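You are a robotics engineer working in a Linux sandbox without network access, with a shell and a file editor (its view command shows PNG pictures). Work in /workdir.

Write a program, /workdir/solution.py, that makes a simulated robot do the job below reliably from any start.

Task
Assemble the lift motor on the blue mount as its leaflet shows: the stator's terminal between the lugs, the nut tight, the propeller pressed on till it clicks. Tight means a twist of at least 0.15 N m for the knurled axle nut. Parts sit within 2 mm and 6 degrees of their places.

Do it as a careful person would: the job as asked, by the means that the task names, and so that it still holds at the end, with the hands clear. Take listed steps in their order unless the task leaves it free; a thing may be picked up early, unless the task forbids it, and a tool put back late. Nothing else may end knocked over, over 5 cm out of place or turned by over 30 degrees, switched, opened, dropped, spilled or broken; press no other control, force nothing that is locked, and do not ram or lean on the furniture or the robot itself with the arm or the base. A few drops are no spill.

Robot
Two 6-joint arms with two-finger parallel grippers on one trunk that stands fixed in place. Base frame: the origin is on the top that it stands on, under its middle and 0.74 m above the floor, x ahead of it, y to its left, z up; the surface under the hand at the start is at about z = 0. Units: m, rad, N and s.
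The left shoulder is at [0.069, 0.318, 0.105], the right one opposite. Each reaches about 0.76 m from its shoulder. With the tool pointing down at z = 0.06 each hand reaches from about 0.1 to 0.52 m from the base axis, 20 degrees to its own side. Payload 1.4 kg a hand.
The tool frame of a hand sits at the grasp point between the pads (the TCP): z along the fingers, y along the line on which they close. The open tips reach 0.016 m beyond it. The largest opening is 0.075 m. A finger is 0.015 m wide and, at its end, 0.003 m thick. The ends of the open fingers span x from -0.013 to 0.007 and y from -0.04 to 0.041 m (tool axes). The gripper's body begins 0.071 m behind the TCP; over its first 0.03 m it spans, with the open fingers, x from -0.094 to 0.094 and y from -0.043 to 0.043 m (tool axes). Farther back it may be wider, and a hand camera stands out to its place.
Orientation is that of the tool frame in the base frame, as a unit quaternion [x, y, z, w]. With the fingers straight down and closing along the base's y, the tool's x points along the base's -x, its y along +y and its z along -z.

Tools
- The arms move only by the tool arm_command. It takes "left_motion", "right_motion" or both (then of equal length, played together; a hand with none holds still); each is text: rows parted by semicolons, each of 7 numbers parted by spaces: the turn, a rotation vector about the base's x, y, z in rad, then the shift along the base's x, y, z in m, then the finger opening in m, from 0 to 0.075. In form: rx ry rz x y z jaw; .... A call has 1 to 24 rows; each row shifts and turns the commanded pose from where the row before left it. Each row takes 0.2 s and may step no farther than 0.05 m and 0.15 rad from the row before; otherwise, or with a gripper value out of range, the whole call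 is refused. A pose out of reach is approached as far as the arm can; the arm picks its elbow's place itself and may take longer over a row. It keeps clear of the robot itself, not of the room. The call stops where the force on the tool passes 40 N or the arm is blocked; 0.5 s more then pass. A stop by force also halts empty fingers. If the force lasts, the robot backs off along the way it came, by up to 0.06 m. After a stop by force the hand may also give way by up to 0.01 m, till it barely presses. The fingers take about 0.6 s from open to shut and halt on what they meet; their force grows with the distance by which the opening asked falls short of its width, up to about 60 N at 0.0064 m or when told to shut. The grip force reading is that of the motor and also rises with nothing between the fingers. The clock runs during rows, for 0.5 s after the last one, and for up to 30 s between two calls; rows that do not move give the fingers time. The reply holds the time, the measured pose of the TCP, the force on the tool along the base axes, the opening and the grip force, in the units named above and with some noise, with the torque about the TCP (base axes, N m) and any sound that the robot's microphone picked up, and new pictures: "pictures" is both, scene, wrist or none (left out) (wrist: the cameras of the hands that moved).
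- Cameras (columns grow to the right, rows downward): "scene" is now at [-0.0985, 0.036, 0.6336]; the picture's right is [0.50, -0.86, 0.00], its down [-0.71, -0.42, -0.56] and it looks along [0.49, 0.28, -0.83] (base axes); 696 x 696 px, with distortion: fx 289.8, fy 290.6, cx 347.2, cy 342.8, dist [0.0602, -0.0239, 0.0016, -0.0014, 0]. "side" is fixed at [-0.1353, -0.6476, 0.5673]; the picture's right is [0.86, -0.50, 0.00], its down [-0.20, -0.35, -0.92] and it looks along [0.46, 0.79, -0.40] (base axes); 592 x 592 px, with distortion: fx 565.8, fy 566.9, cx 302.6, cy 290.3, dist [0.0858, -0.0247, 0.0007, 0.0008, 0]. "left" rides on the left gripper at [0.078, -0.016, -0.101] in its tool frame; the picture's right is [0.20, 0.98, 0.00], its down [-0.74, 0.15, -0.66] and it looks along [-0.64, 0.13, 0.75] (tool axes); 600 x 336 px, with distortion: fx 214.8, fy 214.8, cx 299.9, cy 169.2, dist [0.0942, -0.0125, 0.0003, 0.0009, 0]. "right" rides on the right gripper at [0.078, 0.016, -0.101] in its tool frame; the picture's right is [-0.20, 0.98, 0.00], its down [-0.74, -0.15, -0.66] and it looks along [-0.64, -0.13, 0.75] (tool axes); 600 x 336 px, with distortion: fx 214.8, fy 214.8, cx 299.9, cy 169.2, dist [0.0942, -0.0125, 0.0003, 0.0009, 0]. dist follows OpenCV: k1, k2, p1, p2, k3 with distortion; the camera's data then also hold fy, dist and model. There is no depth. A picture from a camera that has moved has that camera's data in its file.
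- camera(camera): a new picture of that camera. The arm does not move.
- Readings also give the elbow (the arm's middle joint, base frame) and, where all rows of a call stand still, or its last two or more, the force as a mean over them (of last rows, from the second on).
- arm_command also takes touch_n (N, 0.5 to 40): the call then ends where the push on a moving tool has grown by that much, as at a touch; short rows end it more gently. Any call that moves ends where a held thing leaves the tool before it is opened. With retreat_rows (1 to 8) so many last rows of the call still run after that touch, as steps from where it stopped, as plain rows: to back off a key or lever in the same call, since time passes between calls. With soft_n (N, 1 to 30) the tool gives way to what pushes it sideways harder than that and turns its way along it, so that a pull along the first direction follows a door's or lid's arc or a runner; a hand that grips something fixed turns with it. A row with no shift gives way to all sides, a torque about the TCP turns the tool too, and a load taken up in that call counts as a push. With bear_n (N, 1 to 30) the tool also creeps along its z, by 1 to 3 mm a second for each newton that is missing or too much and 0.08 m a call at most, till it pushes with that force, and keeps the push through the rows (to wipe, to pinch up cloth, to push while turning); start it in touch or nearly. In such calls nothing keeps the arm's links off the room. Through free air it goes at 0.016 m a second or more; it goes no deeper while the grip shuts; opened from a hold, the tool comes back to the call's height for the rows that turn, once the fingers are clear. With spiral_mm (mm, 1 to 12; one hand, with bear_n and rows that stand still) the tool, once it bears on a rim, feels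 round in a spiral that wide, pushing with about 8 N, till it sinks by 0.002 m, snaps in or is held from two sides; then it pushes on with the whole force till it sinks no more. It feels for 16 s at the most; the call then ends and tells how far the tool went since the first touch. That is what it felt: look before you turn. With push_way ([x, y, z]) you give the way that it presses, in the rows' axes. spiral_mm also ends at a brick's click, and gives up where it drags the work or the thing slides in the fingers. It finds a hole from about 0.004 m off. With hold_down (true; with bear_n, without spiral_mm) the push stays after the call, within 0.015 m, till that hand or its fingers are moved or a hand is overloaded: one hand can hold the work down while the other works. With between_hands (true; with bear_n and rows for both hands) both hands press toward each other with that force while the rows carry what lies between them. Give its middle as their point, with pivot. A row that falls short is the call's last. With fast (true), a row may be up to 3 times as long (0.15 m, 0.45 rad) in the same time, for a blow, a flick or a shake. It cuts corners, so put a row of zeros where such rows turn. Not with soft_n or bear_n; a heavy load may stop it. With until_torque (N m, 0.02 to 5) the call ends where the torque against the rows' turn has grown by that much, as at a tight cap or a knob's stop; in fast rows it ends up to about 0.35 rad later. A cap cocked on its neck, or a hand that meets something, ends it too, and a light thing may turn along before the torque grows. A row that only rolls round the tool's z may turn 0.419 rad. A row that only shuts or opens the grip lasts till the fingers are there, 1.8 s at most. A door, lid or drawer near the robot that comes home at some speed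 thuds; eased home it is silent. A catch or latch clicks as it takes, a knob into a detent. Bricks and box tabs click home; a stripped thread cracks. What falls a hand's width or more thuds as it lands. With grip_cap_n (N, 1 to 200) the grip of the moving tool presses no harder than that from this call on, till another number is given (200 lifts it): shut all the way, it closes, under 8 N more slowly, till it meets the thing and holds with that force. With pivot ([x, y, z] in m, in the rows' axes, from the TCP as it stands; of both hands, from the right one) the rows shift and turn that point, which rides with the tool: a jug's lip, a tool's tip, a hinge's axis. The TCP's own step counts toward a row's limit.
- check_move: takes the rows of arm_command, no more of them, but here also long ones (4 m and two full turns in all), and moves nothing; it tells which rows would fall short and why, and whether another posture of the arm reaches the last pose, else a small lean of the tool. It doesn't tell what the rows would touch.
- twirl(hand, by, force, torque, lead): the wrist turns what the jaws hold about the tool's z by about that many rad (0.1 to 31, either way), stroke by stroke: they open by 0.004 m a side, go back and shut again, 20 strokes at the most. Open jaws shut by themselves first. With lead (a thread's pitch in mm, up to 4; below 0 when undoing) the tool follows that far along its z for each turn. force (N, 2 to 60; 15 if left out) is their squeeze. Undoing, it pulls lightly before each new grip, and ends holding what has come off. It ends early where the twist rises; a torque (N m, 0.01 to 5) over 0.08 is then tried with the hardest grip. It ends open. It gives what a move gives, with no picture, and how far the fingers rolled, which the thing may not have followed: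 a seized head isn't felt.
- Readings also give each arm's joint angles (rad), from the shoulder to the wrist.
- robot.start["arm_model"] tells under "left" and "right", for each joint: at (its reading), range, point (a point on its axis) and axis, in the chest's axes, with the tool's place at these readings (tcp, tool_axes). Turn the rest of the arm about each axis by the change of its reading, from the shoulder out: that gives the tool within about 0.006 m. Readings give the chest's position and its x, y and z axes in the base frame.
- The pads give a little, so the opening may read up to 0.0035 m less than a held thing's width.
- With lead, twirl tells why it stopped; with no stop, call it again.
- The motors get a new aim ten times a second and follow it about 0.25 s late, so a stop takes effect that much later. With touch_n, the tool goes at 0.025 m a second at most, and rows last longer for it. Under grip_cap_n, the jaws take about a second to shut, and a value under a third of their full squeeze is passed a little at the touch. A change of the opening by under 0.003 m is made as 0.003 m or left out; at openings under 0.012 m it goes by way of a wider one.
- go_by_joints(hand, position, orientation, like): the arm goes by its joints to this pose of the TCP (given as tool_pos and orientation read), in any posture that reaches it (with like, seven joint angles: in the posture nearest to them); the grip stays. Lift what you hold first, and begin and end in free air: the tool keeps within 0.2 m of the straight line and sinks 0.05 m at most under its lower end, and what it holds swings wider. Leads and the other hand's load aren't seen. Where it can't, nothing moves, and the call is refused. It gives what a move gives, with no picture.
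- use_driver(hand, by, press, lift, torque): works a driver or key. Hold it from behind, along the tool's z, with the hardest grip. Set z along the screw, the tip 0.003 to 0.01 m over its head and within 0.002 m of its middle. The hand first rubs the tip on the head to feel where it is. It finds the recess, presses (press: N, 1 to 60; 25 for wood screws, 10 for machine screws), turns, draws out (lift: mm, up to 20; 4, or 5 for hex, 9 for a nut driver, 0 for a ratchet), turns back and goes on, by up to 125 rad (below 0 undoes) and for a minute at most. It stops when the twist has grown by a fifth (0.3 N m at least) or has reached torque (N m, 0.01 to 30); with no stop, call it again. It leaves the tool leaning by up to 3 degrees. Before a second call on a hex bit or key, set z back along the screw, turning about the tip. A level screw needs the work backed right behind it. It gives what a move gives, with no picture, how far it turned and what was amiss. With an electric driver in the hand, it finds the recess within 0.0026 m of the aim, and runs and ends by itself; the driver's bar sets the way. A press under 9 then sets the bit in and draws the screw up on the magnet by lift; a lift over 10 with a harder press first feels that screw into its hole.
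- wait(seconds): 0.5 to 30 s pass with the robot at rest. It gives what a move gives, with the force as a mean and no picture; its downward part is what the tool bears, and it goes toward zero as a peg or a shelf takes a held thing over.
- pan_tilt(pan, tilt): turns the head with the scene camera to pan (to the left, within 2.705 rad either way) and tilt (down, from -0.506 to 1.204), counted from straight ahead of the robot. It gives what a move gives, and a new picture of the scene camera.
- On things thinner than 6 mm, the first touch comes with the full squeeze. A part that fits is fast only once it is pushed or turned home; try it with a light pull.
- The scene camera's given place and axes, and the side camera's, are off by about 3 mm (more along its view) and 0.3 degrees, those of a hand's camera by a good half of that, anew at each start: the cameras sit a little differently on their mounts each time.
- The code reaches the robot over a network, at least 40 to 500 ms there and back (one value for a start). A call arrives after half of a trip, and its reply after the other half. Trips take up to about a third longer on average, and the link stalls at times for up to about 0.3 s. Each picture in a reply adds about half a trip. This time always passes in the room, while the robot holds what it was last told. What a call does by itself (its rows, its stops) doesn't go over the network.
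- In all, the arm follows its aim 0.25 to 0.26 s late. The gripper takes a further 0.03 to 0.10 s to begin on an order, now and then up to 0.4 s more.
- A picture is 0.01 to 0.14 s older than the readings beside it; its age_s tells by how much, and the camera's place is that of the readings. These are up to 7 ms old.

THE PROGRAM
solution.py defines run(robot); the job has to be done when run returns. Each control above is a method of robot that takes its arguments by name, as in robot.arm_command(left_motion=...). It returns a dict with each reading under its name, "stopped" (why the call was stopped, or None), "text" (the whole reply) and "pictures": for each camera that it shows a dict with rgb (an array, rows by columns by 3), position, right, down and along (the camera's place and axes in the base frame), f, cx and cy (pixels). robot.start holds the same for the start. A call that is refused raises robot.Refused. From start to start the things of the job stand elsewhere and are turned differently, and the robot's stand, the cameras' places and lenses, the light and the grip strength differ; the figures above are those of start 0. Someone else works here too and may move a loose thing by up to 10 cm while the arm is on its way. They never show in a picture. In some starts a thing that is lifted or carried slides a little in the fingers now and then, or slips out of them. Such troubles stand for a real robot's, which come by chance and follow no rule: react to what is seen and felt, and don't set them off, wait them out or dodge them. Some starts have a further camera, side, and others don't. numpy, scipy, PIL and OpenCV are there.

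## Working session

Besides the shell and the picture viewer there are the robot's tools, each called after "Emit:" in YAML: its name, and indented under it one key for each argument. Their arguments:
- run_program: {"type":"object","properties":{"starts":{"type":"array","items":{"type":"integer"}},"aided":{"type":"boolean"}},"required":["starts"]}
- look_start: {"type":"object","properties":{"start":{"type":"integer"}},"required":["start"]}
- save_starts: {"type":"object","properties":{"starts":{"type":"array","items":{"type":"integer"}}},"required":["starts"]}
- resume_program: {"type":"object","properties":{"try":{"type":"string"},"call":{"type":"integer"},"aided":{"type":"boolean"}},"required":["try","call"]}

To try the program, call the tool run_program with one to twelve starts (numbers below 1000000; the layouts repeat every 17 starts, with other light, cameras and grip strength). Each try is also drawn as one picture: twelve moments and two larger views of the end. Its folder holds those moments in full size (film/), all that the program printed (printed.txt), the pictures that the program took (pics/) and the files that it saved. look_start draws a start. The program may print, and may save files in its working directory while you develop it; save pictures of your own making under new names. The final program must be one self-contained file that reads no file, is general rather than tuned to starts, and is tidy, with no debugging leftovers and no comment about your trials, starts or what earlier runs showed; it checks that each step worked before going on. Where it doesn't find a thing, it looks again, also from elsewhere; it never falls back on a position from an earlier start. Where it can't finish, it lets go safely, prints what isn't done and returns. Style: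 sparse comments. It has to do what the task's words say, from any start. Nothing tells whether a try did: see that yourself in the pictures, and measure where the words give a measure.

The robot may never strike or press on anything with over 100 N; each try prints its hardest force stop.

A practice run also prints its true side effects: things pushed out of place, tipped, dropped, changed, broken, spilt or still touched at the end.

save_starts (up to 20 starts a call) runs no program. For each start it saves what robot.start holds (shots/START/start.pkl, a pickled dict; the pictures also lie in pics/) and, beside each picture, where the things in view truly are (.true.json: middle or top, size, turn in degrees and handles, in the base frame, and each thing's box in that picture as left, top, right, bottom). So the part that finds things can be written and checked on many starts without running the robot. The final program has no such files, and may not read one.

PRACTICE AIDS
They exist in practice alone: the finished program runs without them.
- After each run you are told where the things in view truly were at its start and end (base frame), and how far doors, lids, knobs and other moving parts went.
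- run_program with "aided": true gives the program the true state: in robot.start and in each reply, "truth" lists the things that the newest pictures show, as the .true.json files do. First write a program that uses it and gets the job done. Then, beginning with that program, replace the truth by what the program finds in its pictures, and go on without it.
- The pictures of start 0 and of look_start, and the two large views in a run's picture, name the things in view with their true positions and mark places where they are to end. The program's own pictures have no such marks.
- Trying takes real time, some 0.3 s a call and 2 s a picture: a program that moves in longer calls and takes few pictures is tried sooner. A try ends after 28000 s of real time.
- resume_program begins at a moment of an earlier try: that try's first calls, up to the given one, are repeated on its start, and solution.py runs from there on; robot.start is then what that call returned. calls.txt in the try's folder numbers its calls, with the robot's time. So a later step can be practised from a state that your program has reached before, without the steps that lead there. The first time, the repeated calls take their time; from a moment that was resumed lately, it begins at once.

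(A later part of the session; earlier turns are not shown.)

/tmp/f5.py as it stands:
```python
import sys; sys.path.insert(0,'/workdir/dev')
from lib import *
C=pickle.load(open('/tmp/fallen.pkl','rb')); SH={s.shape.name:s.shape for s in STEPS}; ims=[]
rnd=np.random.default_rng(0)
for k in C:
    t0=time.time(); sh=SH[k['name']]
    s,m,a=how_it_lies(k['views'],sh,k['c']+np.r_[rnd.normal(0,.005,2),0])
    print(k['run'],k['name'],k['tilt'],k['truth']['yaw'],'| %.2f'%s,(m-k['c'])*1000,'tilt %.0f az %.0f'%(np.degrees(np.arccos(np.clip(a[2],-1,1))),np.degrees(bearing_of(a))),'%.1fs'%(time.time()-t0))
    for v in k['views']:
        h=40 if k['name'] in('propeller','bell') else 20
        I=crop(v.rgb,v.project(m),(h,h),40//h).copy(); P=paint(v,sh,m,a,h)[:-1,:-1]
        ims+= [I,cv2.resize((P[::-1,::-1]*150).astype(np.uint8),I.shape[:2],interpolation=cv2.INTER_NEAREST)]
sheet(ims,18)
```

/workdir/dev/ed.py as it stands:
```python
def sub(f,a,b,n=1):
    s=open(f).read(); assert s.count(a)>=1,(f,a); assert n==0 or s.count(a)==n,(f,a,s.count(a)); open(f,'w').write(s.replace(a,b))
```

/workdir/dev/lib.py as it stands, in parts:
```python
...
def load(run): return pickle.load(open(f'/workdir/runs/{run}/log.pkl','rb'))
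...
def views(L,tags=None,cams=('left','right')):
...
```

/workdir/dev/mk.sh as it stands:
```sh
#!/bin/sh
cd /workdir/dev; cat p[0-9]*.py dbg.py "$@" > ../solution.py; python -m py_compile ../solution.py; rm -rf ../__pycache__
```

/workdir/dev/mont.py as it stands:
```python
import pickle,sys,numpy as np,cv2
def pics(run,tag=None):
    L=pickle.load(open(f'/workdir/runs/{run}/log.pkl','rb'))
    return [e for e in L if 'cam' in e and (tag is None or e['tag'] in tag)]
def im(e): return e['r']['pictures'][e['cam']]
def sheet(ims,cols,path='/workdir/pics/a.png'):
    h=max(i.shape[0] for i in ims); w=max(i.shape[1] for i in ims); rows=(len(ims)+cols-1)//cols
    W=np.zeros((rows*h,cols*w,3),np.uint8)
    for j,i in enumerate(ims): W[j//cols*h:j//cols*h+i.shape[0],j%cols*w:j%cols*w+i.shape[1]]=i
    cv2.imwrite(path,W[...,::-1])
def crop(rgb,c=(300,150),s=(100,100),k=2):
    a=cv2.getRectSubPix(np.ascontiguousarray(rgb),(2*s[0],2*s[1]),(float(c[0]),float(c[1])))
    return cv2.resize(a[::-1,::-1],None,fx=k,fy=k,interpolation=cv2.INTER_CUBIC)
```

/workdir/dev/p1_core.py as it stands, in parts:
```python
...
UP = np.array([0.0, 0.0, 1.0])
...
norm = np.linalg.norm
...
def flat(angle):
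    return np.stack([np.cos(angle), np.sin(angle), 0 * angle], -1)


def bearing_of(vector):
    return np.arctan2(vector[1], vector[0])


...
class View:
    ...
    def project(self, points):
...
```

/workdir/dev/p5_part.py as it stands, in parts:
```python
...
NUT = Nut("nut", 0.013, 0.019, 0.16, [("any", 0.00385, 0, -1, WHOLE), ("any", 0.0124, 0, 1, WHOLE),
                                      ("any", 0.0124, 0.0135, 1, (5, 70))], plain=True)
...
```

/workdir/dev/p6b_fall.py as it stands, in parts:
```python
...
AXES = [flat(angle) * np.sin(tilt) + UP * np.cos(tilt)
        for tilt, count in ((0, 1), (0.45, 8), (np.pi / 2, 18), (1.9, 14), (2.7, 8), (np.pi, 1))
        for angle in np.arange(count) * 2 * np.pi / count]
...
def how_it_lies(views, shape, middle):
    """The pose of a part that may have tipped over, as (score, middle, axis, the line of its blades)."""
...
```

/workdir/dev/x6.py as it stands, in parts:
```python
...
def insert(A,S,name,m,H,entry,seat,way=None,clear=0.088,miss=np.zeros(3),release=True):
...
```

```bash
cd /workdir/dev; awk '$1>=752' ../runs/049_start188/notes.txt | cut -c1-150 | grep "lies\|overturn\|MISH\|carried\|again\|==\|inspect" | awk '$2!="lies" || $3>0.36' | head -30; cat f5.py | head -40; cat > /tmp/a1.py <<'E'
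import sys; sys.path.insert(0,'/workdir/dev')
from lib import *
L=load('049_start188')
arms,V=views(L[:420])
ims=[]
for v in V:
    if v.i in (212,214,216,283,285,287,307,311,339,343,365,367,369,379,383):
        T=[t for t in v.e['r']['truth'] if 'knurled' in t['name']]
        ims.append(crop(v.rgb,v.project(np.array(T[0]['centre'])-[0.009,0,0.0]),(40,40),3))
sheet(ims,5) 
E
python /tmp/a1.py
```

```text
767 MISHAP something held up the left arm
767 == nut 7
813 lies 0.463 [232.7 17.7 12.0] 46.381 -52.799 T(239 13 z-8-30 t52 y170.0)
814 overturn left 1.825 [233.4 16.8 20.1] 0.100 0.000 [390.2 354.1 17.6] -1.310 0.660
817 again 0.359 [0.6 -0.6 0.5]
826 carried 0.023 T(396 356 z35-62 t15 y137.0)
837 lies 0.768 [388.3 353.5 6.0] 0.000 0.000 T(395 356 z0-19 t0 y137.0)
839 inspect 1 0.777 [386.7 352.6 17.3] None T(395 356 z0-19 t0 y137.0)
1030 == propeller 0
1034 inspect 0.765 0.768 [341.2 219.5 36.6] [-739.4 673.2 -0.0] T(348 217 z0-40 t0 y49.0)cat: f5.py: No such file or directory
```

View /workdir/pics/a.png

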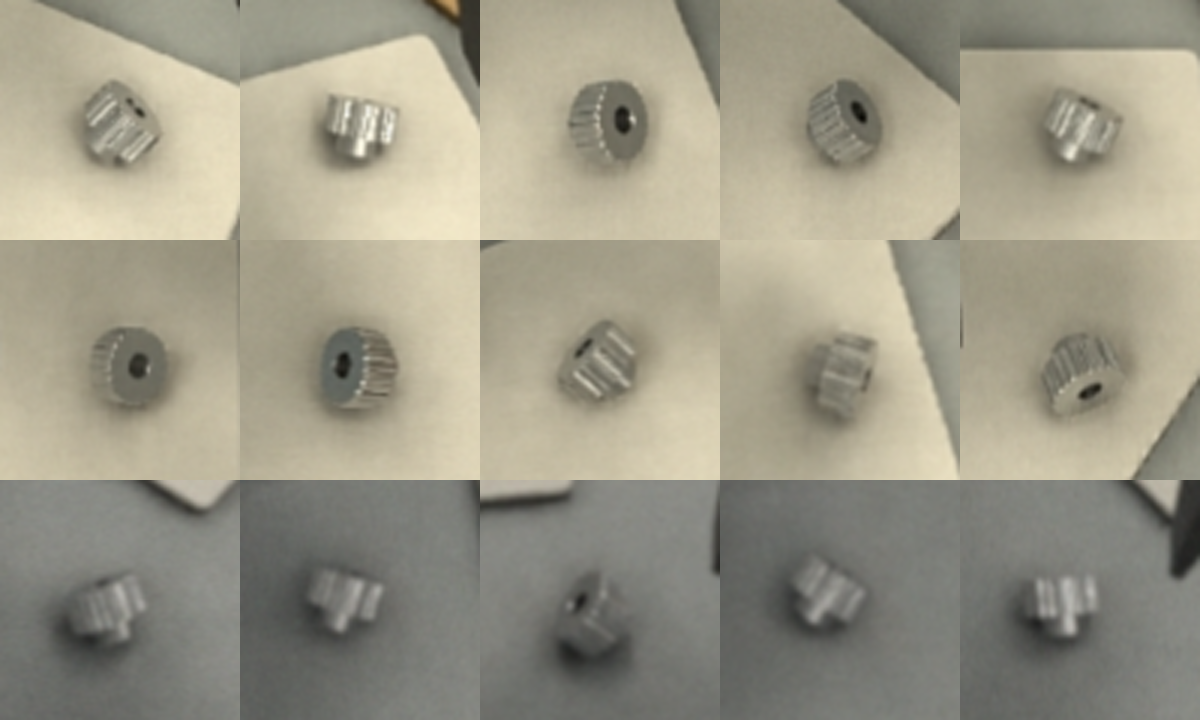

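```bash
cd /workdir/dev; ls /tmp/f*.py /tmp/fallen.pkl 2>&1 | tr '\n' ' '; cat /tmp/f5.py; cat > /tmp/a2.py <<'E'
import sys; sys.path.insert(0,'/workdir/dev')
from lib import *
import lib
L=load('049_start188')
arms,V=views(L[:900]); V={v.i:v for v in V}
N=[l.split() for l in open('/workdir/runs/049_start188/notes.txt')]
calls=[int(w[0]) for w in N if len(w)>1 and w[1]=='lies']
def axes(spec): return [flat(a)*np.sin(t)+UP*np.cos(t) for t,c in spec for a in np.arange(c)*2*np.pi/c]
old=((0, 1), (0.45, 8), (np.pi / 2, 18), (1.9, 14), (2.7, 8), (np.pi, 1))
for c in calls:
    if not all(i in V for i in (c-4,c-2,c)): continue
    vs=[V[i] for i in (c-4,c-2,c)]
    T=[t for t in vs[0].e['r']['truth'] if 'knurled' in t['name']]
    w=[w for w in N if w[0]==str(c) and w[1]=='lies'][0]
    mid=np.array([float(w[3][1:]),float(w[4]),16])/1000
    near = T and norm(np.array(T[0]['centre'][:2])-[0.009,0]-mid[:2])<0.03
    if not near and c%3: continue
    out=[]
    for spec in (old,old+((0.91,14),)):
        lib.AXES[:]=axes(spec)
        s,m,a,_=how_it_lies(vs,NUT,mid); out.append('%.3f %s t%.0f az%.0f'%(s,(m*1000).round(),np.degrees(np.arccos(a[2])),np.degrees(bearing_of(a))))
    print(c,out,(T[0]['tilt'],T[0]['yaw']) if near else 'none')
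E
python /tmp/a2.py
```

```text
/tmp/f1.py /tmp/f2.py /tmp/f3.py /tmp/f4.py /tmp/f5.py /tmp/f6.py /tmp/f7.py /tmp/f8.py /tmp/fallen.pkl import sys; sys.path.insert(0,'/workdir/dev')
from lib import *
C=pickle.load(open('/tmp/fallen.pkl','rb')); SH={s.shape.name:s.shape for s in STEPS}; ims=[]
rnd=np.random.default_rng(0)
for k in C:
    t0=time.time(); sh=SH[k['name']]
    s,m,a=how_it_lies(k['views'],sh,k['c']+np.r_[rnd.normal(0,.005,2),0])
    print(k['run'],k['name'],k['tilt'],k['truth']['yaw'],'| %.2f'%s,(m-k['c'])*1000,'tilt %.0f az %.0f'%(np.degrees(np.arccos(np.clip(a[2],-1,1))),np.degrees(bearing_of(a))),'%.1fs'%(time.time()-t0))
    for v in k['views']:
        h=40 if k['name'] in('propeller','bell') else 20
        I=crop(v.rgb,v.project(m),(h,h),40//h).copy(); P=paint(v,sh,m,a,h)[:-1,:-1]
        ims+= [I,cv2.resize((P[::-1,::-1]*150).astype(np.uint8),I.shape[:2],interpolation=cv2.INTER_NEAREST)]
sheet(ims,18)
216 ['0.347 [ 356. -210.   16.] t103 az145', '0.499 [ 358. -209.   12.] t52 az-51'] (52, -20.0)
222 ['0.374 [ 355. -210.   16.] t117 az135', '0.532 [ 357. -209.   14.] t52 az-51'] (52, -20.0)
249 ['0.296 [ 396. -241.   20.] t97 az160', '0.296 [ 396. -241.   20.] t97 az160'] none
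287 ['0.422 [ 355. -209.   18.] t111 az144', '0.574 [ 357. -209.   14.] t52 az-51'] (52, -20.0)
311 ['0.398 [ 302. -168.   18.] t114 az-87', '0.525 [ 304. -168.   14.] t56 az95'] (52, 137.0)
336 ['0.135 [361.  50.  20.] t180 az0', '0.135 [361.  50.  20.] t180 az0'] none
343 ['0.497 [ 277. -195.   14.] t90 az-140', '0.497 [ 277. -195.   14.] t90 az-140'] (90, 129.0)
369 ['0.305 [241.  20.   0.] t90 az115', '0.387 [232.  17.  10.] t56 az-44'] (52, 170.0)
375 ['0.341 [240.  19.   0.] t90 az107', '0.344 [227.  16.  14.] t52 az-51'] (52, 170.0)
383 ['0.271 [240.  22.   8.] t90 az120', '0.406 [235.  20.   8.] t57 az-40'] (52, 170.0)
406 ['0.280 [235.  21.   6.] t171 az-88', '0.412 [231.  17.  12.] t50 az-42'] (52, 170.0)
423 ['0.265 [27. 28.  2.] t90 az7', '0.265 [27. 28.  2.] t90 az7'] none
432 ['0.281 [30. 39.  6.] t110 az44', '0.281 [30. 39.  6.] t110 az44'] none
477 ['0.393 [ 209. -132.    0.] t173 az180', '0.393 [ 209. -132.    0.] t173 az180'] none
483 ['0.364 [ 209. -133.    2.] t180 az0', '0.364 [ 209. -133.    2.] t180 az0'] none
492 ['0.279 [237.  19.   4.] t164 az-49', '0.350 [231.  17.  12.] t52 az-51'] (52, 170.0)
498 ['0.173 [325.  52.  26.] t180 az0', '0.173 [325.  52.  26.] t180 az0'] none
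506 ['0.295 [233.  17.  14.] t109 az-103', '0.463 [231.  17.  12.] t57 az-40'] (52, 170.0)
540 ['0.250 [26. 15. 22.] t27 az-163', '0.250 [26. 15. 22.] t27 az-163'] none
549 ['0.273 [29. 36.  2.] t102 az50', '0.273 [29. 36.  2.] t102 az50'] none
558 ['0.116 [106. 162.  24.] t90 az120', '0.121 [122. 210.  20.] t59 az-49'] none
564 ['0.311 [ 5. 51. 30.] t26 az-90', '0.311 [ 5. 51. 30.] t26 az-90'] none
573 ['0.167 [153. 222.  32.] t36 az26', '0.167 [153. 222.  32.] t36 az26'] none
579 ['0.210 [133. 218.  10.] t105 az125', '0.210 [133. 218.  10.] t105 az125'] none
607 ['0.259 [237.  22.   6.] t75 az25', '0.372 [232.  16.   8.] t57 az-40'] (52, 170.0)
633 ['0.326 [ 3. 49. 30.] t26 az-90', '0.326 [ 3. 49. 30.] t26 az-90'] none
641 ['0.308 [237.  21.   6.] t171 az-50', '0.422 [233.  18.  12.] t50 az-42'] (52, 170.0)
683 ['0.288 [239.  23.   6.] t90 az120', '0.406 [233.  19.  12.] t52 az-51'] (52, 170.0)
689 ['0.300 [238.  16.   2.] t90 az-145', '0.421 [231.  17.  12.] t50 az-42'] (52, 170.0)
776 ['0.274 [236.  19.   6.] t164 az-77', '0.347 [233.  20.  14.] t50 az-42'] (52, 170.0)
792 ['0.224 [419. 184.  12.] t90 az-145', '0.224 [419. 184.  12.] t90 az-145'] none
798 ['0.264 [344. 219.  20.] t123 az36', '0.264 [344. 219.  20.] t123 az36'] none
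807 ['0.132 [323.  49.  28.] t90 az180', '0.132 [323.  49.  28.] t90 az180'] none
813 ['0.470 [233.  18.  12.] t46 az-53', '0.501 [232.  19.  12.] t59 az-49'] (52, 170.0)
837 ['0.766 [388. 354.   4.] t0 az0', '0.766 [388. 354.   4.] t0 az0'] (0, 137.0)
```

```bash
cd /workdir/dev; python - <<'E'
from ed import sub
sub('p6b_fall.py','((0, 1), (0.45, 8), (np.pi / 2, 18),','((0, 1), (0.45, 8), (0.91, 14), (np.pi / 2, 18),')
E
./mk.sh; python /tmp/k8.py 049 | grep 191; cat /tmp/k8.py; grep "stroke\|twist" ../runs/049_start191/notes.txt | cut -c1-100 | sed -n '1,4p;16,40p'
```

```text
049_start191 n 19 total 2210 first [127, 114] last [128, 38, 124, 17] z [0.067, 0.086] [0.06, 0.079] stops [17, 19]
import sys,glob; sys.path.insert(0,'/workdir/dev')
from lib import *
# true turning of the nut in each stroke
for d in sorted(sum([glob.glob('/workdir/runs/'+p+'*/log.pkl') for p in sys.argv[1:]],[])):
    run=d.split('/')[-2]; L=load(run); Y=[]; n=0; stops=[]
    for i,e in enumerate(L):
        if 'until_torque' in e.get('kw',{}):
            if not L[i-1].get('kw',{}).get('until_torque'): n+=1
            if e['r']['stopped']: stops.append((n,e['r']['text'].split('\n')[0][-60:] if 0 else ''))
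        if e.get('cam'):
            T=[t for t in e['r'].get('truth',[]) or [] if 'knurled' in t['name']]
            if T and e['done']>=5: 
                if not Y or Y[-1][0]!=n: Y.append([n,0,0])
                Y[-1][1:]=T[0]['yaw'],T[0]['foot_top_z']
    if len(Y)<3: continue
    dy=[-((b[1]-a[1]+200)%360-200) for a,b in zip(Y,Y[1:])]
    print(run,'n',n,'total %d'%sum(dy),'first',[int(v) for v in dy[:2]],'last',[int(v) for v in dy[-4:]],'z',Y[0][2],Y[-1][2],'stops',[s[0] for s in stops])
267 stroke [0.0 -0.0 86.2] -0.942 0.080 [1.9 -2.6 1.3] True
277 stroke [0.0 -0.0 86.0] -0.951 0.030 [4.6 -3.8 2.1] True
283 stroke [0.1 -0.1 85.5] -0.939 0.080 [1.3 -4.6 1.7] True
291 stroke [0.1 -0.1 85.1] -0.949 0.080 [4.0 -3.7 2.5] True
377 stroke [0.0 -0.0 79.9] -0.948 0.060 [2.4 -3.8 1.5] True
389 stroke [0.1 -0.0 79.3] 0.497 -0.070 [0.2 0.8 0.6] False
390  twist 0.040 -0.062
398 stroke [0.0 0.0 79.5] -0.918 0.120 [4.9 -4.3 2.7] True
404 stroke [0.0 -0.0 78.8] 0.730 -0.030 [0.2 1.3 0.1] False
405  twist 0.240 -0.046
406  twist 0.280 -0.038
407  twist 0.340 -0.037
```

Emit:
run_program:
  starts: [193,194,195,196,197,198,199,200,201,202,203,204]
  aided: true

```text
start 193: the program ran to its end; ended at 738 s after 457 calls; force stops 0; side effects: none; picture: runs/050_start193/film.png
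truly, at the start (base frame, m): ball bearing middle [0.307, -0.091, 0.022], turned 84.0 degrees; ball bearing middle [0.367, -0.098, 0.022], turned 84.0 degrees; brass bearing spacer middle [0.302, -0.146, 0.023], turned 84.0 degrees; copper-wound stator middle [0.376, -0.176, 0.019], turned -96.0 degrees; rotor bell middle [0.263, -0.204, 0.02], turned 118.0 degrees; knurled axle nut middle [0.472, -0.199, 0.018], turned 84.0 degrees; spinner propeller middle [0.337, 0.224, 0.02], turned -55.0 degrees; red motor arm middle [0.374, -0.37, 0.039], turned 90.0 degrees; white motor arm middle [0.43, -0.37, 0.039], turned 90.0 degrees; white motor arm middle [0.318, -0.37, 0.039], turned 90.0 degrees; arm board middle [0.397, -0.37, 0.009], turned -90.0 degrees; top plate middle [0.512, -0.37, 0.023], turned 0.0 degrees; red motor arm middle [0.262, -0.37, 0.039], turned 90.0 degrees; motor parts board middle [0.392, -0.146, 0.012], turned -96.0 degrees; lift motor leaflet middle [0.643, 0.025, 0.133], turned -89.0 degrees; quadcopter hub plate middle [0.375, -0.67, 0.024], turned -90.0 degrees
truly, at the end (base frame, m): ball bearing middle [0.367, 0.05, 0.055], turned 94.0 degrees; ball bearing middle [0.367, 0.05, 0.038], turned 94.0 degrees; brass bearing spacer middle [0.367, 0.05, 0.047], turned 100.0 degrees; copper-wound stator middle [0.359, 0.05, 0.041], turned -90.0 degrees; rotor bell middle [0.367, 0.051, 0.051], turned 99.0 degrees; knurled axle nut middle [0.367, 0.05, 0.069], turned 131.0 degrees; spinner propeller middle [0.367, 0.051, 0.079], turned -93.0 degrees; white motor arm middle [0.318, -0.37, 0.039], turned 90.0 degrees; red motor arm middle [0.374, -0.37, 0.039], turned 90.0 degrees; red motor arm middle [0.262, -0.37, 0.039], turned 90.0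 degrees; white motor arm middle [0.43, -0.37, 0.039], turned 90.0 degrees; arm board middle [0.397, -0.37, 0.009], turned -90.0 degrees; top plate middle [0.512, -0.37, 0.023], turned 0.0 degrees; motor parts board middle [0.393, -0.146, 0.012], turned -96.0 degrees; quadcopter hub plate middle [0.375, -0.67, 0.024], turned -90.0 degrees; red signal plug middle [-0.088, 0.311, 0.007], turned 0.0 degrees
The lift motor is assembled.
calls 456 clock [732.8] ["   ! 161 arm_command ['stopped in row 8 (right hand): the held thing left the tool; the co", '161 MISHAP it slipped out of the fingers', "   ! 182 arm_command ['stopped in row 5 (right hand): the held thing left the tool; the co", '182 MISHAP it slipped out of the fingers']

start 194: the program ran to its end; ended at 611 s after 407 calls; force stops 0; side effects: none; picture: runs/050_start194/film.png
truly, at the start (base frame, m): ball bearing middle [0.192, 0.167, 0.022], turned 85.0 degrees; ball bearing middle [0.252, 0.162, 0.022], turned 85.0 degrees; brass bearing spacer middle [0.188, 0.112, 0.023], turned 85.0 degrees; copper-wound stator middle [0.263, 0.084, 0.019], turned -95.0 degrees; rotor bell middle [0.324, 0.237, 0.018], turned 147.0 degrees; knurled axle nut middle [0.375, 0.052, 0.018], turned 105.0 degrees; spinner propeller middle [0.225, 0.443, 0.02], turned -6.0 degrees; lift motor leaflet middle [0.565, 0.244, 0.133], turned -98.0 degrees; quadcopter hub plate middle [0.325, -0.42, 0.024], turned -90.0 degrees; white motor arm middle [0.38, -0.12, 0.039], turned 90.0 degrees; arm board middle [0.347, -0.12, 0.009], turned -90.0 degrees; top plate middle [0.462, -0.12, 0.023], turned 0.0 degrees; red motor arm middle [0.324, -0.12, 0.039], turned 90.0 degrees; quadcopter leaflet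 middle [0.596, -0.42, 0.133], turned -90.0 degrees; white motor arm middle [0.268, -0.12, 0.039], turned 90.0 degrees; motor parts board middle [0.278, 0.115, 0.012], turned -95.0 degrees
truly, at the end (base frame, m): ball bearing middle [0.317, 0.3, 0.055], turned 127.0 degrees; ball bearing middle [0.317, 0.3, 0.038], turned 120.0 degrees; brass bearing spacer middle [0.317, 0.3, 0.047], turned 143.0 degrees; copper-wound stator middle [0.309, 0.3, 0.041], turned -90.0 degrees; rotor bell middle [0.316, 0.301, 0.051], turned -122.0 degrees; knurled axle nut middle [0.317, 0.3, 0.069], turned 172.0 degrees; spinner propeller middle [0.316, 0.301, 0.079], turned -93.0 degrees; quadcopter hub plate middle [0.325, -0.42, 0.024], turned -90.0 degrees; quadcopter leaflet middle [0.596, -0.42, 0.133], turned -90.0 degrees; arm board middle [0.347, -0.12, 0.009], turned -90.0 degrees; red motor arm middle [0.324, -0.12, 0.039], turned 90.0 degrees; white motor arm middle [0.268, -0.12, 0.039], turned 90.0 degrees; white motor arm middle [0.38, -0.12, 0.039], turned 90.0 degrees; red motor arm middle [0.212, -0.12, 0.039], turned 90.0 degrees; flight controller middle [0.412, -0.665, 0.016], turned -90.0 degrees; top plate middle [0.462, -0.12, 0.023], turned 0.0 degrees
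The lift motor is assembled.
calls 406 clock [607.5] []

start 195: the program ran to its end; ended at 849 s after 469 calls; force stops 0; side effects: none; picture: runs/050_start195/film.png
truly, at the start (base frame, m): ball bearing middle [0.301, -0.105, 0.022], turned 104.0 degrees; ball bearing middle [0.359, -0.091, 0.022], turned 104.0 degrees; brass bearing spacer middle [0.314, -0.159, 0.023], turned 104.0 degrees; copper-wound stator middle [0.394, -0.161, 0.019], turned -76.0 degrees; rotor bell middle [0.212, -0.003, 0.014], turned 10.0 degrees; knurled axle nut middle [0.492, -0.149, 0.018], turned 104.0 degrees; spinner propeller middle [0.319, 0.183, 0.02], turned 132.0 degrees; red motor arm middle [0.374, -0.37, 0.039], turned 90.0 degrees; white motor arm middle [0.43, -0.37, 0.039], turned 90.0 degrees; white motor arm middle [0.318, -0.37, 0.039], turned 90.0 degrees; arm board middle [0.397, -0.37, 0.009], turned -90.0 degrees; top plate middle [0.512, -0.37, 0.023], turned 0.0 degrees; red motor arm middle [0.262, -0.37, 0.039], turned 90.0 degrees; motor parts board middle [0.399, -0.127, 0.012], turned -76.0 degrees; lift motor leaflet middle [0.646, 0.05, 0.133], turned -90.0 degrees; quadcopter hub plate middle [0.375, -0.67, 0.024], turned -90.0 degrees
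truly, at the end (base frame, m): ball bearing middle [0.367, 0.05, 0.055], turned 116.0 degrees; ball bearing middle [0.367, 0.05, 0.038], turned 118.0 degrees; brass bearing spacer middle [0.367, 0.05, 0.047], turned 119.0 degrees; copper-wound stator middle [0.358, 0.05, 0.041], turned -90.0 degrees; rotor bell middle [0.366, 0.05, 0.051], turned -3.0 degrees; knurled axle nut middle [0.367, 0.05, 0.069], turned 163.0 degrees; spinner propeller middle [0.366, 0.05, 0.079], turned 88.0 degrees; white motor arm middle [0.318, -0.37, 0.039], turned 90.0 degrees; red motor arm middle [0.374, -0.37, 0.039], turned 90.0 degrees; red motor arm middle [0.262, -0.37, 0.039], turned 90.0 degrees; white motor arm middle [0.43, -0.37, 0.039], turned 90.0 degrees; arm board middle [0.397, -0.37, 0.009], turned -90.0 degrees; top plate middle [0.512, -0.37, 0.023], turned 0.0 degrees; quadcopter hub plate middle [0.375, -0.67, 0.024], turned -90.0 degrees; motor parts board middle [0.399, -0.127, 0.012], turned -76.0 degrees; red signal plug middle [-0.088, 0.311, 0.007], turned 0.0 degrees
The lift motor is assembled.
calls 468 clock [844.0] ["   ! 139 arm_command ['stopped in row 6 (right hand): the held thing left the tool; the co", '139 MISHAP it slipped out of the fingers', "160 MISHAP it isn't where it was"]

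start 196: the program ran to its end; ended at 585 s after 392 calls; force stops 0; side effects: none; picture: runs/050_start196/film.png
truly, at the start (base frame, m): ball bearing middle [0.123, 0.118, 0.022], turned 98.0 degrees; ball bearing middle [0.183, 0.126, 0.022], turned 98.0 degrees; brass bearing spacer middle [0.13, 0.064, 0.023], turned 98.0 degrees; copper-wound stator middle [0.21, 0.052, 0.019], turned -82.0 degrees; rotor bell middle [0.14, -0.012, 0.02], turned -81.0 degrees; knurled axle nut middle [0.308, 0.052, 0.018], turned 98.0 degrees; spinner propeller middle [0.282, 0.323, 0.021], turned -74.0 degrees; lift motor leaflet middle [0.544, 0.234, 0.133], turned -90.0 degrees; top plate middle [0.412, -0.17, 0.023], turned 0.0 degrees; white motor arm middle [0.33, -0.17, 0.039], turned 90.0 degrees; arm board middle [0.297, -0.17, 0.009], turned -90.0 degrees; red motor arm middle [0.274, -0.17, 0.039], turned 90.0 degrees; quadcopter leaflet middle [0.546, -0.47, 0.133], turned -90.0 degrees; white motor arm middle [0.218, -0.17, 0.039], turned 90.0 degrees; quadcopter hub plate middle [0.275, -0.47, 0.024], turned -90.0 degrees; red motor arm middle [0.162, -0.17, 0.039], turned 90.0 degrees
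truly, at the end (base frame, m): ball bearing middle [0.267, 0.25, 0.055], turned 155.0 degrees; ball bearing middle [0.267, 0.25, 0.038], turned 137.0 degrees; brass bearing spacer middle [0.267, 0.25, 0.047], turned 154.0 degrees; copper-wound stator middle [0.259, 0.25, 0.041], turned -90.0 degrees; rotor bell middle [0.266, 0.25, 0.051], turned -21.0 degrees; knurled axle nut middle [0.267, 0.25, 0.069], turned 133.0 degrees; spinner propeller middle [0.266, 0.25, 0.079], turned -89.0 degrees; quadcopter hub plate middle [0.275, -0.47, 0.024], turned -90.0 degrees; quadcopter leaflet middle [0.546, -0.47, 0.133], turned -90.0 degrees; white motor arm middle [0.33, -0.17, 0.039], turned 90.0 degrees; arm board middle [0.297, -0.17, 0.009], turned -90.0 degrees; red motor arm middle [0.274, -0.17, 0.039], turned 90.0 degrees; white motor arm middle [0.218, -0.17, 0.039], turned 90.0 degrees; top plate middle [0.412, -0.17, 0.023], turned 0.0 degrees; red motor arm middle [0.162, -0.17, 0.039], turned 90.0 degrees; flight controller middle [0.362, -0.715, 0.016], turned -90.0 degrees
The lift motor is assembled.
calls 391 clock [581.9] ["105 MISHAP it isn't where it was"]

start 197: the program ran to its end; ended at 740 s after 496 calls; force stops 0; side effects: none; picture: runs/050_start197/film.png
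truly, at the start (base frame, m): ball bearing middle [0.314, -0.105, 0.022], turned 91.0 degrees; ball bearing middle [0.374, -0.105, 0.022], turned 91.0 degrees; brass bearing spacer middle [0.314, -0.16, 0.023], turned 91.0 degrees; copper-wound stator middle [0.392, -0.182, 0.019], turned -89.0 degrees; rotor bell middle [0.101, -0.023, 0.014], turned 128.0 degrees; knurled axle nut middle [0.483, -0.158, 0.018], turned 80.0 degrees; spinner propeller middle [0.367, 0.176, 0.02], turned -15.0 degrees; red motor arm middle [0.374, -0.37, 0.039], turned 90.0 degrees; white motor arm middle [0.43, -0.37, 0.039], turned 90.0 degrees; white motor arm middle [0.318, -0.37, 0.039], turned 90.0 degrees; arm board middle [0.397, -0.37, 0.009], turned -90.0 degrees; top plate middle [0.512, -0.37, 0.023], turned 0.0 degrees; red motor arm middle [0.262, -0.37, 0.039], turned 90.0 degrees; motor parts board middle [0.404, -0.15, 0.012], turned -89.0 degrees; lift motor leaflet middle [0.646, 0.05, 0.133], turned -90.0 degrees; quadcopter hub plate middle [0.375, -0.67, 0.024], turned -90.0 degrees
truly, at the end (base frame, m): ball bearing middle [0.367, 0.05, 0.055], turned 104.0 degrees; ball bearing middle [0.367, 0.05, 0.038], turned 109.0 degrees; brass bearing spacer middle [0.367, 0.05, 0.047], turned 110.0 degrees; copper-wound stator middle [0.358, 0.05, 0.041], turned -90.0 degrees; rotor bell middle [0.366, 0.051, 0.051], turned 15.0 degrees; knurled axle nut middle [0.367, 0.05, 0.069], turned 110.0 degrees; spinner propeller middle [0.366, 0.051, 0.079], turned -93.0 degrees; white motor arm middle [0.318, -0.37, 0.039], turned 90.0 degrees; red motor arm middle [0.262, -0.37, 0.039], turned 90.0 degrees; red motor arm middle [0.374, -0.37, 0.039], turned 90.0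 degrees; arm board middle [0.397, -0.37, 0.009], turned -90.0 degrees; white motor arm middle [0.43, -0.37, 0.039], turned 90.0 degrees; top plate middle [0.512, -0.37, 0.023], turned 0.0 degrees; motor parts board middle [0.404, -0.15, 0.012], turned -89.0 degrees; quadcopter hub plate middle [0.375, -0.67, 0.024], turned -90.0 degrees; red signal plug middle [-0.088, 0.311, 0.007], turned 0.0 degrees
The lift motor is assembled.
calls 495 clock [735.7] ["245 MISHAP it isn't where it was"]

start 198: the program ran to its end; ended at 723 s after 386 calls; force stops 0; side effects: none; picture: runs/050_start198/film.png
truly, at the start (base frame, m): ball bearing middle [0.199, 0.206, 0.022], turned 95.0 degrees; ball bearing middle [0.259, 0.211, 0.022], turned 95.0 degrees; brass bearing spacer middle [0.204, 0.151, 0.023], turned 95.0 degrees; copper-wound stator middle [0.282, 0.136, 0.019], turned -85.0 degrees; rotor bell middle [0.185, 0.086, 0.021], turned -152.0 degrees; knurled axle nut middle [0.38, 0.154, 0.018], turned -167.0 degrees; spinner propeller middle [0.26, 0.468, 0.02], turned 131.0 degrees; lift motor leaflet middle [0.542, 0.33, 0.133], turned -92.0 degrees; quadcopter leaflet middle [0.546, -0.37, 0.133], turned -90.0 degrees; quadcopter hub plate middle [0.275, -0.37, 0.024], turned -90.0 degrees; motor parts board middle [0.293, 0.169, 0.012], turned -85.0 degrees; top plate middle [0.412, -0.07, 0.023], turned 0.0 degrees; white motor arm middle [0.33, -0.07, 0.039], turned 90.0 degrees; arm board middle [0.297, -0.07, 0.009], turned -90.0 degrees; red motor arm middle [0.274, -0.07, 0.039], turned 90.0 degrees; white motor arm middle [0.218, -0.07, 0.039], turned 90.0 degrees
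truly, at the end (base frame, m): ball bearing middle [0.267, 0.35, 0.055], turned 95.0 degrees; ball bearing middle [0.267, 0.35, 0.038], turned 132.0 degrees; brass bearing spacer middle [0.267, 0.35, 0.047], turned 158.0 degrees; copper-wound stator middle [0.259, 0.35, 0.041], turned -91.0 degrees; rotor bell middle [0.266, 0.35, 0.051], turned -42.0 degrees; knurled axle nut middle [0.267, 0.35, 0.069], turned -64.0 degrees; spinner propeller middle [0.266, 0.35, 0.079], turned 90.0 degrees; quadcopter hub plate middle [0.275, -0.37, 0.024], turned -90.0 degrees; quadcopter leaflet middle [0.546, -0.37, 0.133], turned -90.0 degrees; flight controller middle [0.362, -0.615, 0.016], turned -90.0 degrees; clip-in battery middle [0.422, -0.612, 0.021], turned -90.0 degrees; orange push-on propeller middle [0.307, -0.675, 0.022], turned 0.0 degrees; green push-on propeller middle [0.257, -0.675, 0.022], turned 0.0 degrees; gold thumb nut middle [0.362, -0.677, 0.019], turned 90.0 degrees; propeller board middle [0.297, -0.675, 0.014], turned -90.0 degrees; nose camera middle [0.427, -0.671, 0.023], turned -90.0 degrees
The lift motor is assembled.
calls 385 clock [720.1] []

start 199: the program ran to its end; ended at 1126 s after 622 calls; force stops 0; side effects: none; picture: runs/050_start199/film.png
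truly, at the start (base frame, m): ball bearing middle [0.202, -0.022, 0.022], turned 66.0 degrees; ball bearing middle [0.257, -0.046, 0.022], turned 66.0 degrees; brass bearing spacer middle [0.18, -0.072, 0.023], turned 66.0 degrees; copper-wound stator middle [0.27, -0.152, 0.019], turned -171.0 degrees; rotor bell middle [0.386, -0.065, 0.021], turned 3.0 degrees; knurled axle nut middle [0.352, -0.159, 0.018], turned -110.0 degrees; spinner propeller middle [0.372, 0.173, 0.02], turned 160.0 degrees; red motor arm middle [0.374, -0.37, 0.039], turned 90.0 degrees; white motor arm middle [0.43, -0.37, 0.039], turned 90.0 degrees; white motor arm middle [0.318, -0.37, 0.039], turned 90.0 degrees; arm board middle [0.397, -0.37, 0.009], turned -90.0 degrees; top plate middle [0.512, -0.37, 0.023], turned 0.0 degrees; red motor arm middle [0.262, -0.37, 0.039], turned 90.0 degrees; motor parts board middle [0.266, -0.099, 0.012], turned -114.0 degrees; lift motor leaflet middle [0.63, -0.032, 0.133], turned -87.0 degrees; quadcopter hub plate middle [0.375, -0.67, 0.024], turned -90.0 degrees
truly, at the end (base frame, m): ball bearing middle [0.367, 0.05, 0.039], turned 57.0 degrees; ball bearing middle [0.367, 0.05, 0.056], turned 63.0 degrees; brass bearing spacer middle [0.367, 0.05, 0.047], turned 52.0 degrees; copper-wound stator middle [0.347, -0.036, 0.016], turned -100.0 degrees; rotor bell middle [0.337, -0.118, 0.022], turned -32.0 degrees; knurled axle nut middle [0.353, -0.159, 0.018], turned -111.0 degrees; spinner propeller middle [0.372, 0.173, 0.02], turned 160.0 degrees; white motor arm middle [0.318, -0.37, 0.039], turned 90.0 degrees; red motor arm middle [0.262, -0.37, 0.039], turned 90.0 degrees; red motor arm middle [0.374, -0.37, 0.039], turned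 90.0 degrees; arm board middle [0.397, -0.37, 0.009], turned -90.0 degrees; white motor arm middle [0.43, -0.37, 0.039], turned 90.0 degrees; top plate middle [0.512, -0.37, 0.023], turned 0.0 degrees; quadcopter hub plate middle [0.375, -0.67, 0.024], turned -90.0 degrees; motor parts board middle [0.268, -0.099, 0.012], turned -114.0 degrees; red signal plug middle [-0.088, 0.311, 0.007], turned 0.0 degrees
Not done: stator, bell, nut, propeller (stator: it doesn't stay upright).
calls 620 clock [1121.3] ["   ! 141 arm_command ['stopped in row 10 (right hand): the held thing left the tool; the c", '141 MISHAP it slipped out of the fingers', "159 MISHAP the fingers didn't close on it", "177 MISHAP the fingers didn't close on it", "195 MISHAP the fingers didn't close on it", "   ! 216 arm_command ['stopped in row 4 (right hand): the held thing left the tool; the co", '219 MISHAP it slipped out of the fingers', "   ! 240 arm_command ['stopped in row 4 (right hand): the held thing left the tool; the co", '244 MISHAP it slipped out of the fingers', "   ! 270 arm_command ['stopped in row 9 (right hand): the held thing left the tool; the co", "   ! 321 arm_command ['stopped in row 6 (right hand): the held thing left the tool; the co", '323 MISHAP it slipped out of the fingers']

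start 200: the program ran to its end; ended at 986 s after 505 calls; force stops 0; side effects: none; picture: runs/050_start200/film.png
truly, at the start (base frame, m): ball bearing middle [0.273, -0.097, 0.022], turned 72.0 degrees; ball bearing middle [0.33, -0.115, 0.022], turned 72.0 degrees; brass bearing spacer middle [0.256, -0.15, 0.023], turned 72.0 degrees; copper-wound stator middle [0.354, -0.213, 0.019], turned 151.0 degrees; rotor bell middle [0.101, -0.148, 0.014], turned 122.0 degrees; knurled axle nut middle [0.412, -0.236, 0.018], turned 72.0 degrees; spinner propeller middle [0.263, 0.176, 0.02], turned 82.0 degrees; white motor arm middle [0.38, -0.42, 0.039], turned 90.0 degrees; red motor arm middle [0.324, -0.42, 0.039], turned 90.0 degrees; top plate middle [0.462, -0.42, 0.023], turned 0.0 degrees; motor parts board middle [0.345, -0.167, 0.012], turned -108.0 degrees; arm board middle [0.347, -0.42, 0.009], turned -90.0 degrees; white motor arm middle [0.268, -0.42, 0.039], turned 90.0 degrees; red motor arm middle [0.212, -0.42, 0.039], turned 90.0 degrees; lift motor leaflet middle [0.596, 0.0, 0.133], turned -90.0 degrees; quadcopter hub plate middle [0.325, -0.72, 0.024], turned -90.0 degrees
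truly, at the end (base frame, m): ball bearing middle [0.317, 0.0, 0.056], turned 78.0 degrees; ball bearing middle [0.317, 0.0, 0.039], turned 91.0 degrees; brass bearing spacer middle [0.317, 0.0, 0.047], turned 58.0 degrees; copper-wound stator middle [0.308, 0.0, 0.041], turned 87.0 degrees; rotor bell middle [0.319, 0.0, 0.06], turned 49.0 degrees; knurled axle nut middle [0.412, -0.236, 0.018], turned 72.0 degrees; spinner propeller middle [0.263, 0.176, 0.02], turned 82.0 degrees; red motor arm middle [0.324, -0.42, 0.039], turned 90.0 degrees; white motor arm middle [0.268, -0.42, 0.039], turned 90.0 degrees; white motor arm middle [0.38, -0.42, 0.039], turned 90.0 degrees; arm board middle [0.347, -0.42, 0.009], turned -90.0 degrees; red motor arm middle [0.212, -0.42, 0.039], turned 90.0 degrees; top plate middle [0.462, -0.42, 0.023], turned 0.0 degrees; motor parts board middle [0.345, -0.167, 0.012], turned -108.0 degrees; quadcopter hub plate middle [0.325, -0.72, 0.024], turned -90.0 degrees; quadcopter leaflet middle [0.596, -0.72, 0.133], turned -90.0 degrees
Not done: bell, nut, propeller (bell: it isn't on the axle).
calls 503 clock [977.7] ["   ! 153 arm_command ['stopped in row 6 (right hand): the held thing left the tool; the co", '153 MISHAP it slipped out of the fingers', "251 MISHAP it isn't in sight", "283 MISHAP it isn't in sight", "313 MISHAP it isn't on the axle", "344 MISHAP it isn't on the axle", "377 MISHAP it isn't on the axle", "408 MISHAP it isn't on the axle", "439 MISHAP it isn't on the axle", "444 MISHAP it isn't on the axle", "473 MISHAP it isn't on the axle", "503 MISHAP it isn't on the axle"]

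start 201: the program ran to its end; ended at 614 s after 386 calls; force stops 0; side effects: none; picture: runs/050_start201/film.png
truly, at the start (base frame, m): ball bearing middle [0.182, -0.076, 0.022], turned 92.0 degrees; ball bearing middle [0.242, -0.074, 0.022], turned 92.0 degrees; brass bearing spacer middle [0.184, -0.131, 0.023], turned 92.0 degrees; copper-wound stator middle [0.262, -0.15, 0.019], turned -88.0 degrees; rotor bell middle [0.509, -0.137, 0.014], turned -65.0 degrees; knurled axle nut middle [0.348, -0.116, 0.018], turned 61.0 degrees; spinner propeller middle [0.322, 0.2, 0.02], turned 120.0 degrees; red motor arm middle [0.374, -0.37, 0.039], turned 90.0 degrees; white motor arm middle [0.43, -0.37, 0.039], turned 90.0 degrees; white motor arm middle [0.318, -0.37, 0.039], turned 90.0 degrees; arm board middle [0.397, -0.37, 0.009], turned -90.0 degrees; top plate middle [0.512, -0.37, 0.023], turned 0.0 degrees; red motor arm middle [0.262, -0.37, 0.039], turned 90.0 degrees; motor parts board middle [0.273, -0.118, 0.012], turned -88.0 degrees; lift motor leaflet middle [0.647, 0.163, 0.133], turned -91.0 degrees; quadcopter hub plate middle [0.375, -0.67, 0.024], turned -90.0 degrees
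truly, at the end (base frame, m): ball bearing middle [0.367, 0.05, 0.055], turned 81.0 degrees; ball bearing middle [0.367, 0.05, 0.038], turned 90.0 degrees; brass bearing spacer middle [0.367, 0.05, 0.047], turned 53.0 degrees; copper-wound stator middle [0.358, 0.05, 0.041], turned -90.0 degrees; rotor bell middle [0.366, 0.05, 0.051], turned -12.0 degrees; knurled axle nut middle [0.367, 0.05, 0.069], turned 75.0 degrees; spinner propeller middle [0.366, 0.05, 0.079], turned 88.0 degrees; white motor arm middle [0.318, -0.37, 0.039], turned 90.0 degrees; red motor arm middle [0.374, -0.37, 0.039], turned 90.0 degrees; red motor arm middle [0.262, -0.37, 0.039], turned 90.0 degrees; white motor arm middle [0.43, -0.37, 0.039], turned 90.0 degrees; arm board middle [0.397, -0.37, 0.009], turned -90.0 degrees; top plate middle [0.512, -0.37, 0.023], turned 0.0 degrees; quadcopter hub plate middle [0.375, -0.67, 0.024], turned -90.0 degrees; motor parts board middle [0.273, -0.118, 0.012], turned -88.0 degrees; red signal plug middle [-0.088, 0.311, 0.007], turned 0.0 degrees
The lift motor is assembled.
calls 385 clock [609.7] []

start 202: the program ran to its end; ended at 770 s after 445 calls; force stops 0; side effects: none; picture: runs/050_start202/film.png
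truly, at the start (base frame, m): ball bearing middle [0.291, -0.095, 0.022], turned 95.0 degrees; ball bearing middle [0.351, -0.09, 0.022], turned 95.0 degrees; brass bearing spacer middle [0.296, -0.15, 0.023], turned 95.0 degrees; copper-wound stator middle [0.375, -0.165, 0.019], turned -85.0 degrees; rotor bell middle [0.115, -0.103, 0.014], turned -39.0 degrees; knurled axle nut middle [0.479, -0.149, 0.018], turned 161.0 degrees; spinner propeller middle [0.315, 0.205, 0.02], turned -110.0 degrees; red motor arm middle [0.374, -0.37, 0.039], turned 90.0 degrees; white motor arm middle [0.43, -0.37, 0.039], turned 90.0 degrees; white motor arm middle [0.318, -0.37, 0.039], turned 90.0 degrees; arm board middle [0.397, -0.37, 0.009], turned -90.0 degrees; top plate middle [0.512, -0.37, 0.023], turned 0.0 degrees; red motor arm middle [0.262, -0.37, 0.039], turned 90.0 degrees; motor parts board middle [0.385, -0.132, 0.012], turned -85.0 degrees; lift motor leaflet middle [0.637, 0.019, 0.133], turned -89.0 degrees; quadcopter hub plate middle [0.375, -0.67, 0.024], turned -90.0 degrees
truly, at the end (base frame, m): ball bearing middle [0.367, 0.05, 0.055], turned 103.0 degrees; ball bearing middle [0.367, 0.05, 0.038], turned 112.0 degrees; brass bearing spacer middle [0.367, 0.05, 0.047], turned 136.0 degrees; copper-wound stator middle [0.359, 0.049, 0.041], turned -90.0 degrees; rotor bell middle [0.366, 0.05, 0.051], turned -97.0 degrees; knurled axle nut middle [0.367, 0.05, 0.069], turned -165.0 degrees; spinner propeller middle [0.366, 0.05, 0.079], turned -92.0 degrees; white motor arm middle [0.318, -0.37, 0.039], turned 90.0 degrees; red motor arm middle [0.262, -0.37, 0.039], turned 90.0 degrees; red motor arm middle [0.374, -0.37, 0.039], turned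 90.0 degrees; arm board middle [0.397, -0.37, 0.009], turned -90.0 degrees; white motor arm middle [0.43, -0.37, 0.039], turned 90.0 degrees; top plate middle [0.512, -0.37, 0.023], turned 0.0 degrees; quadcopter hub plate middle [0.375, -0.67, 0.024], turned -90.0 degrees; motor parts board middle [0.385, -0.132, 0.012], turned -85.0 degrees; red signal plug middle [-0.088, 0.311, 0.007], turned 0.0 degrees
The lift motor is assembled.
calls 444 clock [764.5] []

start 203: the program ran to its end; ended at 602 s after 383 calls; force stops 0; side effects: none; picture: runs/050_start203/film.png
truly, at the start (base frame, m): ball bearing middle [0.165, 0.244, 0.022], turned 85.0 degrees; ball bearing middle [0.225, 0.239, 0.022], turned 85.0 degrees; brass bearing spacer middle [0.161, 0.189, 0.023], turned 85.0 degrees; copper-wound stator middle [0.236, 0.161, 0.019], turned -95.0 degrees; rotor bell middle [0.338, 0.398, 0.018], turned -59.0 degrees; knurled axle nut middle [0.332, 0.14, 0.018], turned 85.0 degrees; spinner propeller middle [0.22, 0.511, 0.02], turned -98.0 degrees; quadcopter leaflet middle [0.546, -0.32, 0.133], turned -90.0 degrees; lift motor leaflet middle [0.539, 0.375, 0.133], turned -90.0 degrees; quadcopter hub plate middle [0.275, -0.32, 0.024], turned -90.0 degrees; motor parts board middle [0.251, 0.192, 0.012], turned -95.0 degrees; clip-in battery middle [0.422, -0.562, 0.021], turned -90.0 degrees; flight controller middle [0.362, -0.565, 0.016], turned -90.0 degrees; top plate middle [0.412, -0.02, 0.023], turned 0.0 degrees; white motor arm middle [0.33, -0.02, 0.039], turned 90.0 degrees; arm board middle [0.297, -0.02, 0.009], turned -90.0 degrees
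truly, at the end (base frame, m): ball bearing middle [0.267, 0.4, 0.055], turned 62.0 degrees; ball bearing middle [0.267, 0.4, 0.038], turned -180.0 degrees; brass bearing spacer middle [0.267, 0.4, 0.047], turned -152.0 degrees; copper-wound stator middle [0.259, 0.4, 0.041], turned -91.0 degrees; rotor bell middle [0.266, 0.4, 0.051], turned -30.0 degrees; knurled axle nut middle [0.267, 0.4, 0.069], turned -170.0 degrees; spinner propeller middle [0.266, 0.4, 0.079], turned -90.0 degrees; quadcopter hub plate middle [0.275, -0.32, 0.024], turned -90.0 degrees; flight controller middle [0.362, -0.565, 0.016], turned -90.0 degrees; clip-in battery middle [0.422, -0.562, 0.021], turned -90.0 degrees; quadcopter leaflet middle [0.546, -0.32, 0.133], turned -90.0 degrees; orange push-on propeller middle [0.307, -0.625, 0.022], turned 0.0 degrees; green push-on propeller middle [0.257, -0.625, 0.022], turned 0.0 degrees; gold thumb nut middle [0.362, -0.627, 0.019], turned 90.0 degrees; propeller board middle [0.297, -0.625, 0.014], turned -90.0 degrees; green push-on propeller middle [0.207, -0.625, 0.022], turned 0.0 degrees
The lift motor is assembled.
calls 382 clock [599.9] []

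start 204: the program ran to its end; ended at 652 s after 422 calls; force stops 0; side effects: none; picture: runs/050_start204/film.png
truly, at the start (base frame, m): ball bearing middle [0.211, 0.18, 0.022], turned 98.0 degrees; ball bearing middle [0.27, 0.188, 0.022], turned 98.0 degrees; brass bearing spacer middle [0.218, 0.126, 0.023], turned 98.0 degrees; copper-wound stator middle [0.3, 0.125, 0.019], turned 79.0 degrees; rotor bell middle [0.188, 0.401, 0.014], turned 139.0 degrees; knurled axle nut middle [0.396, 0.115, 0.018], turned 98.0 degrees; spinner propeller middle [0.303, 0.545, 0.02], turned -76.0 degrees; quadcopter hub plate middle [0.325, -0.37, 0.024], turned -90.0 degrees; quadcopter leaflet middle [0.596, -0.37, 0.133], turned -90.0 degrees; white motor arm middle [0.38, -0.07, 0.039], turned 90.0 degrees; arm board middle [0.347, -0.07, 0.009], turned -90.0 degrees; top plate middle [0.462, -0.07, 0.023], turned 0.0 degrees; red motor arm middle [0.324, -0.07, 0.039], turned 90.0 degrees; white motor arm middle [0.268, -0.07, 0.039], turned 90.0 degrees; red motor arm middle [0.212, -0.07, 0.039], turned 90.0 degrees; flight controller middle [0.412, -0.615, 0.016], turned -90.0 degrees
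truly, at the end (base frame, m): ball bearing middle [0.317, 0.35, 0.055], turned 150.0 degrees; ball bearing middle [0.317, 0.35, 0.038], turned 137.0 degrees; brass bearing spacer middle [0.317, 0.35, 0.047], turned 167.0 degrees; copper-wound stator middle [0.309, 0.35, 0.041], turned -90.0 degrees; rotor bell middle [0.316, 0.35, 0.051], turned 66.0 degrees; knurled axle nut middle [0.317, 0.35, 0.069], turned -176.0 degrees; spinner propeller middle [0.316, 0.35, 0.079], turned -89.0 degrees; quadcopter hub plate middle [0.325, -0.37, 0.024], turned -90.0 degrees; quadcopter leaflet middle [0.596, -0.37, 0.133], turned -90.0 degrees; clip-in battery middle [0.472, -0.612, 0.021], turned -90.0 degrees; green push-on propeller middle [0.307, -0.675, 0.022], turned 0.0 degrees; orange push-on propeller middle [0.357, -0.675, 0.022], turned 0.0 degrees; green push-on propeller middle [0.257, -0.675, 0.022], turned 0.0 degrees; propeller board middle [0.347, -0.675, 0.014], turned -90.0 degrees; orange push-on propeller middle [0.207, -0.675, 0.022], turned 0.0 degrees; arm board middle [0.347, -0.07, 0.009], turned -90.0 degrees
The lift motor is assembled.
calls 421 clock [649.3] ["   ! 120 arm_command ['stopped in row 1 (left hand): the held thing left the tool; the com", '120 MISHAP it slipped out of the fingers']
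```

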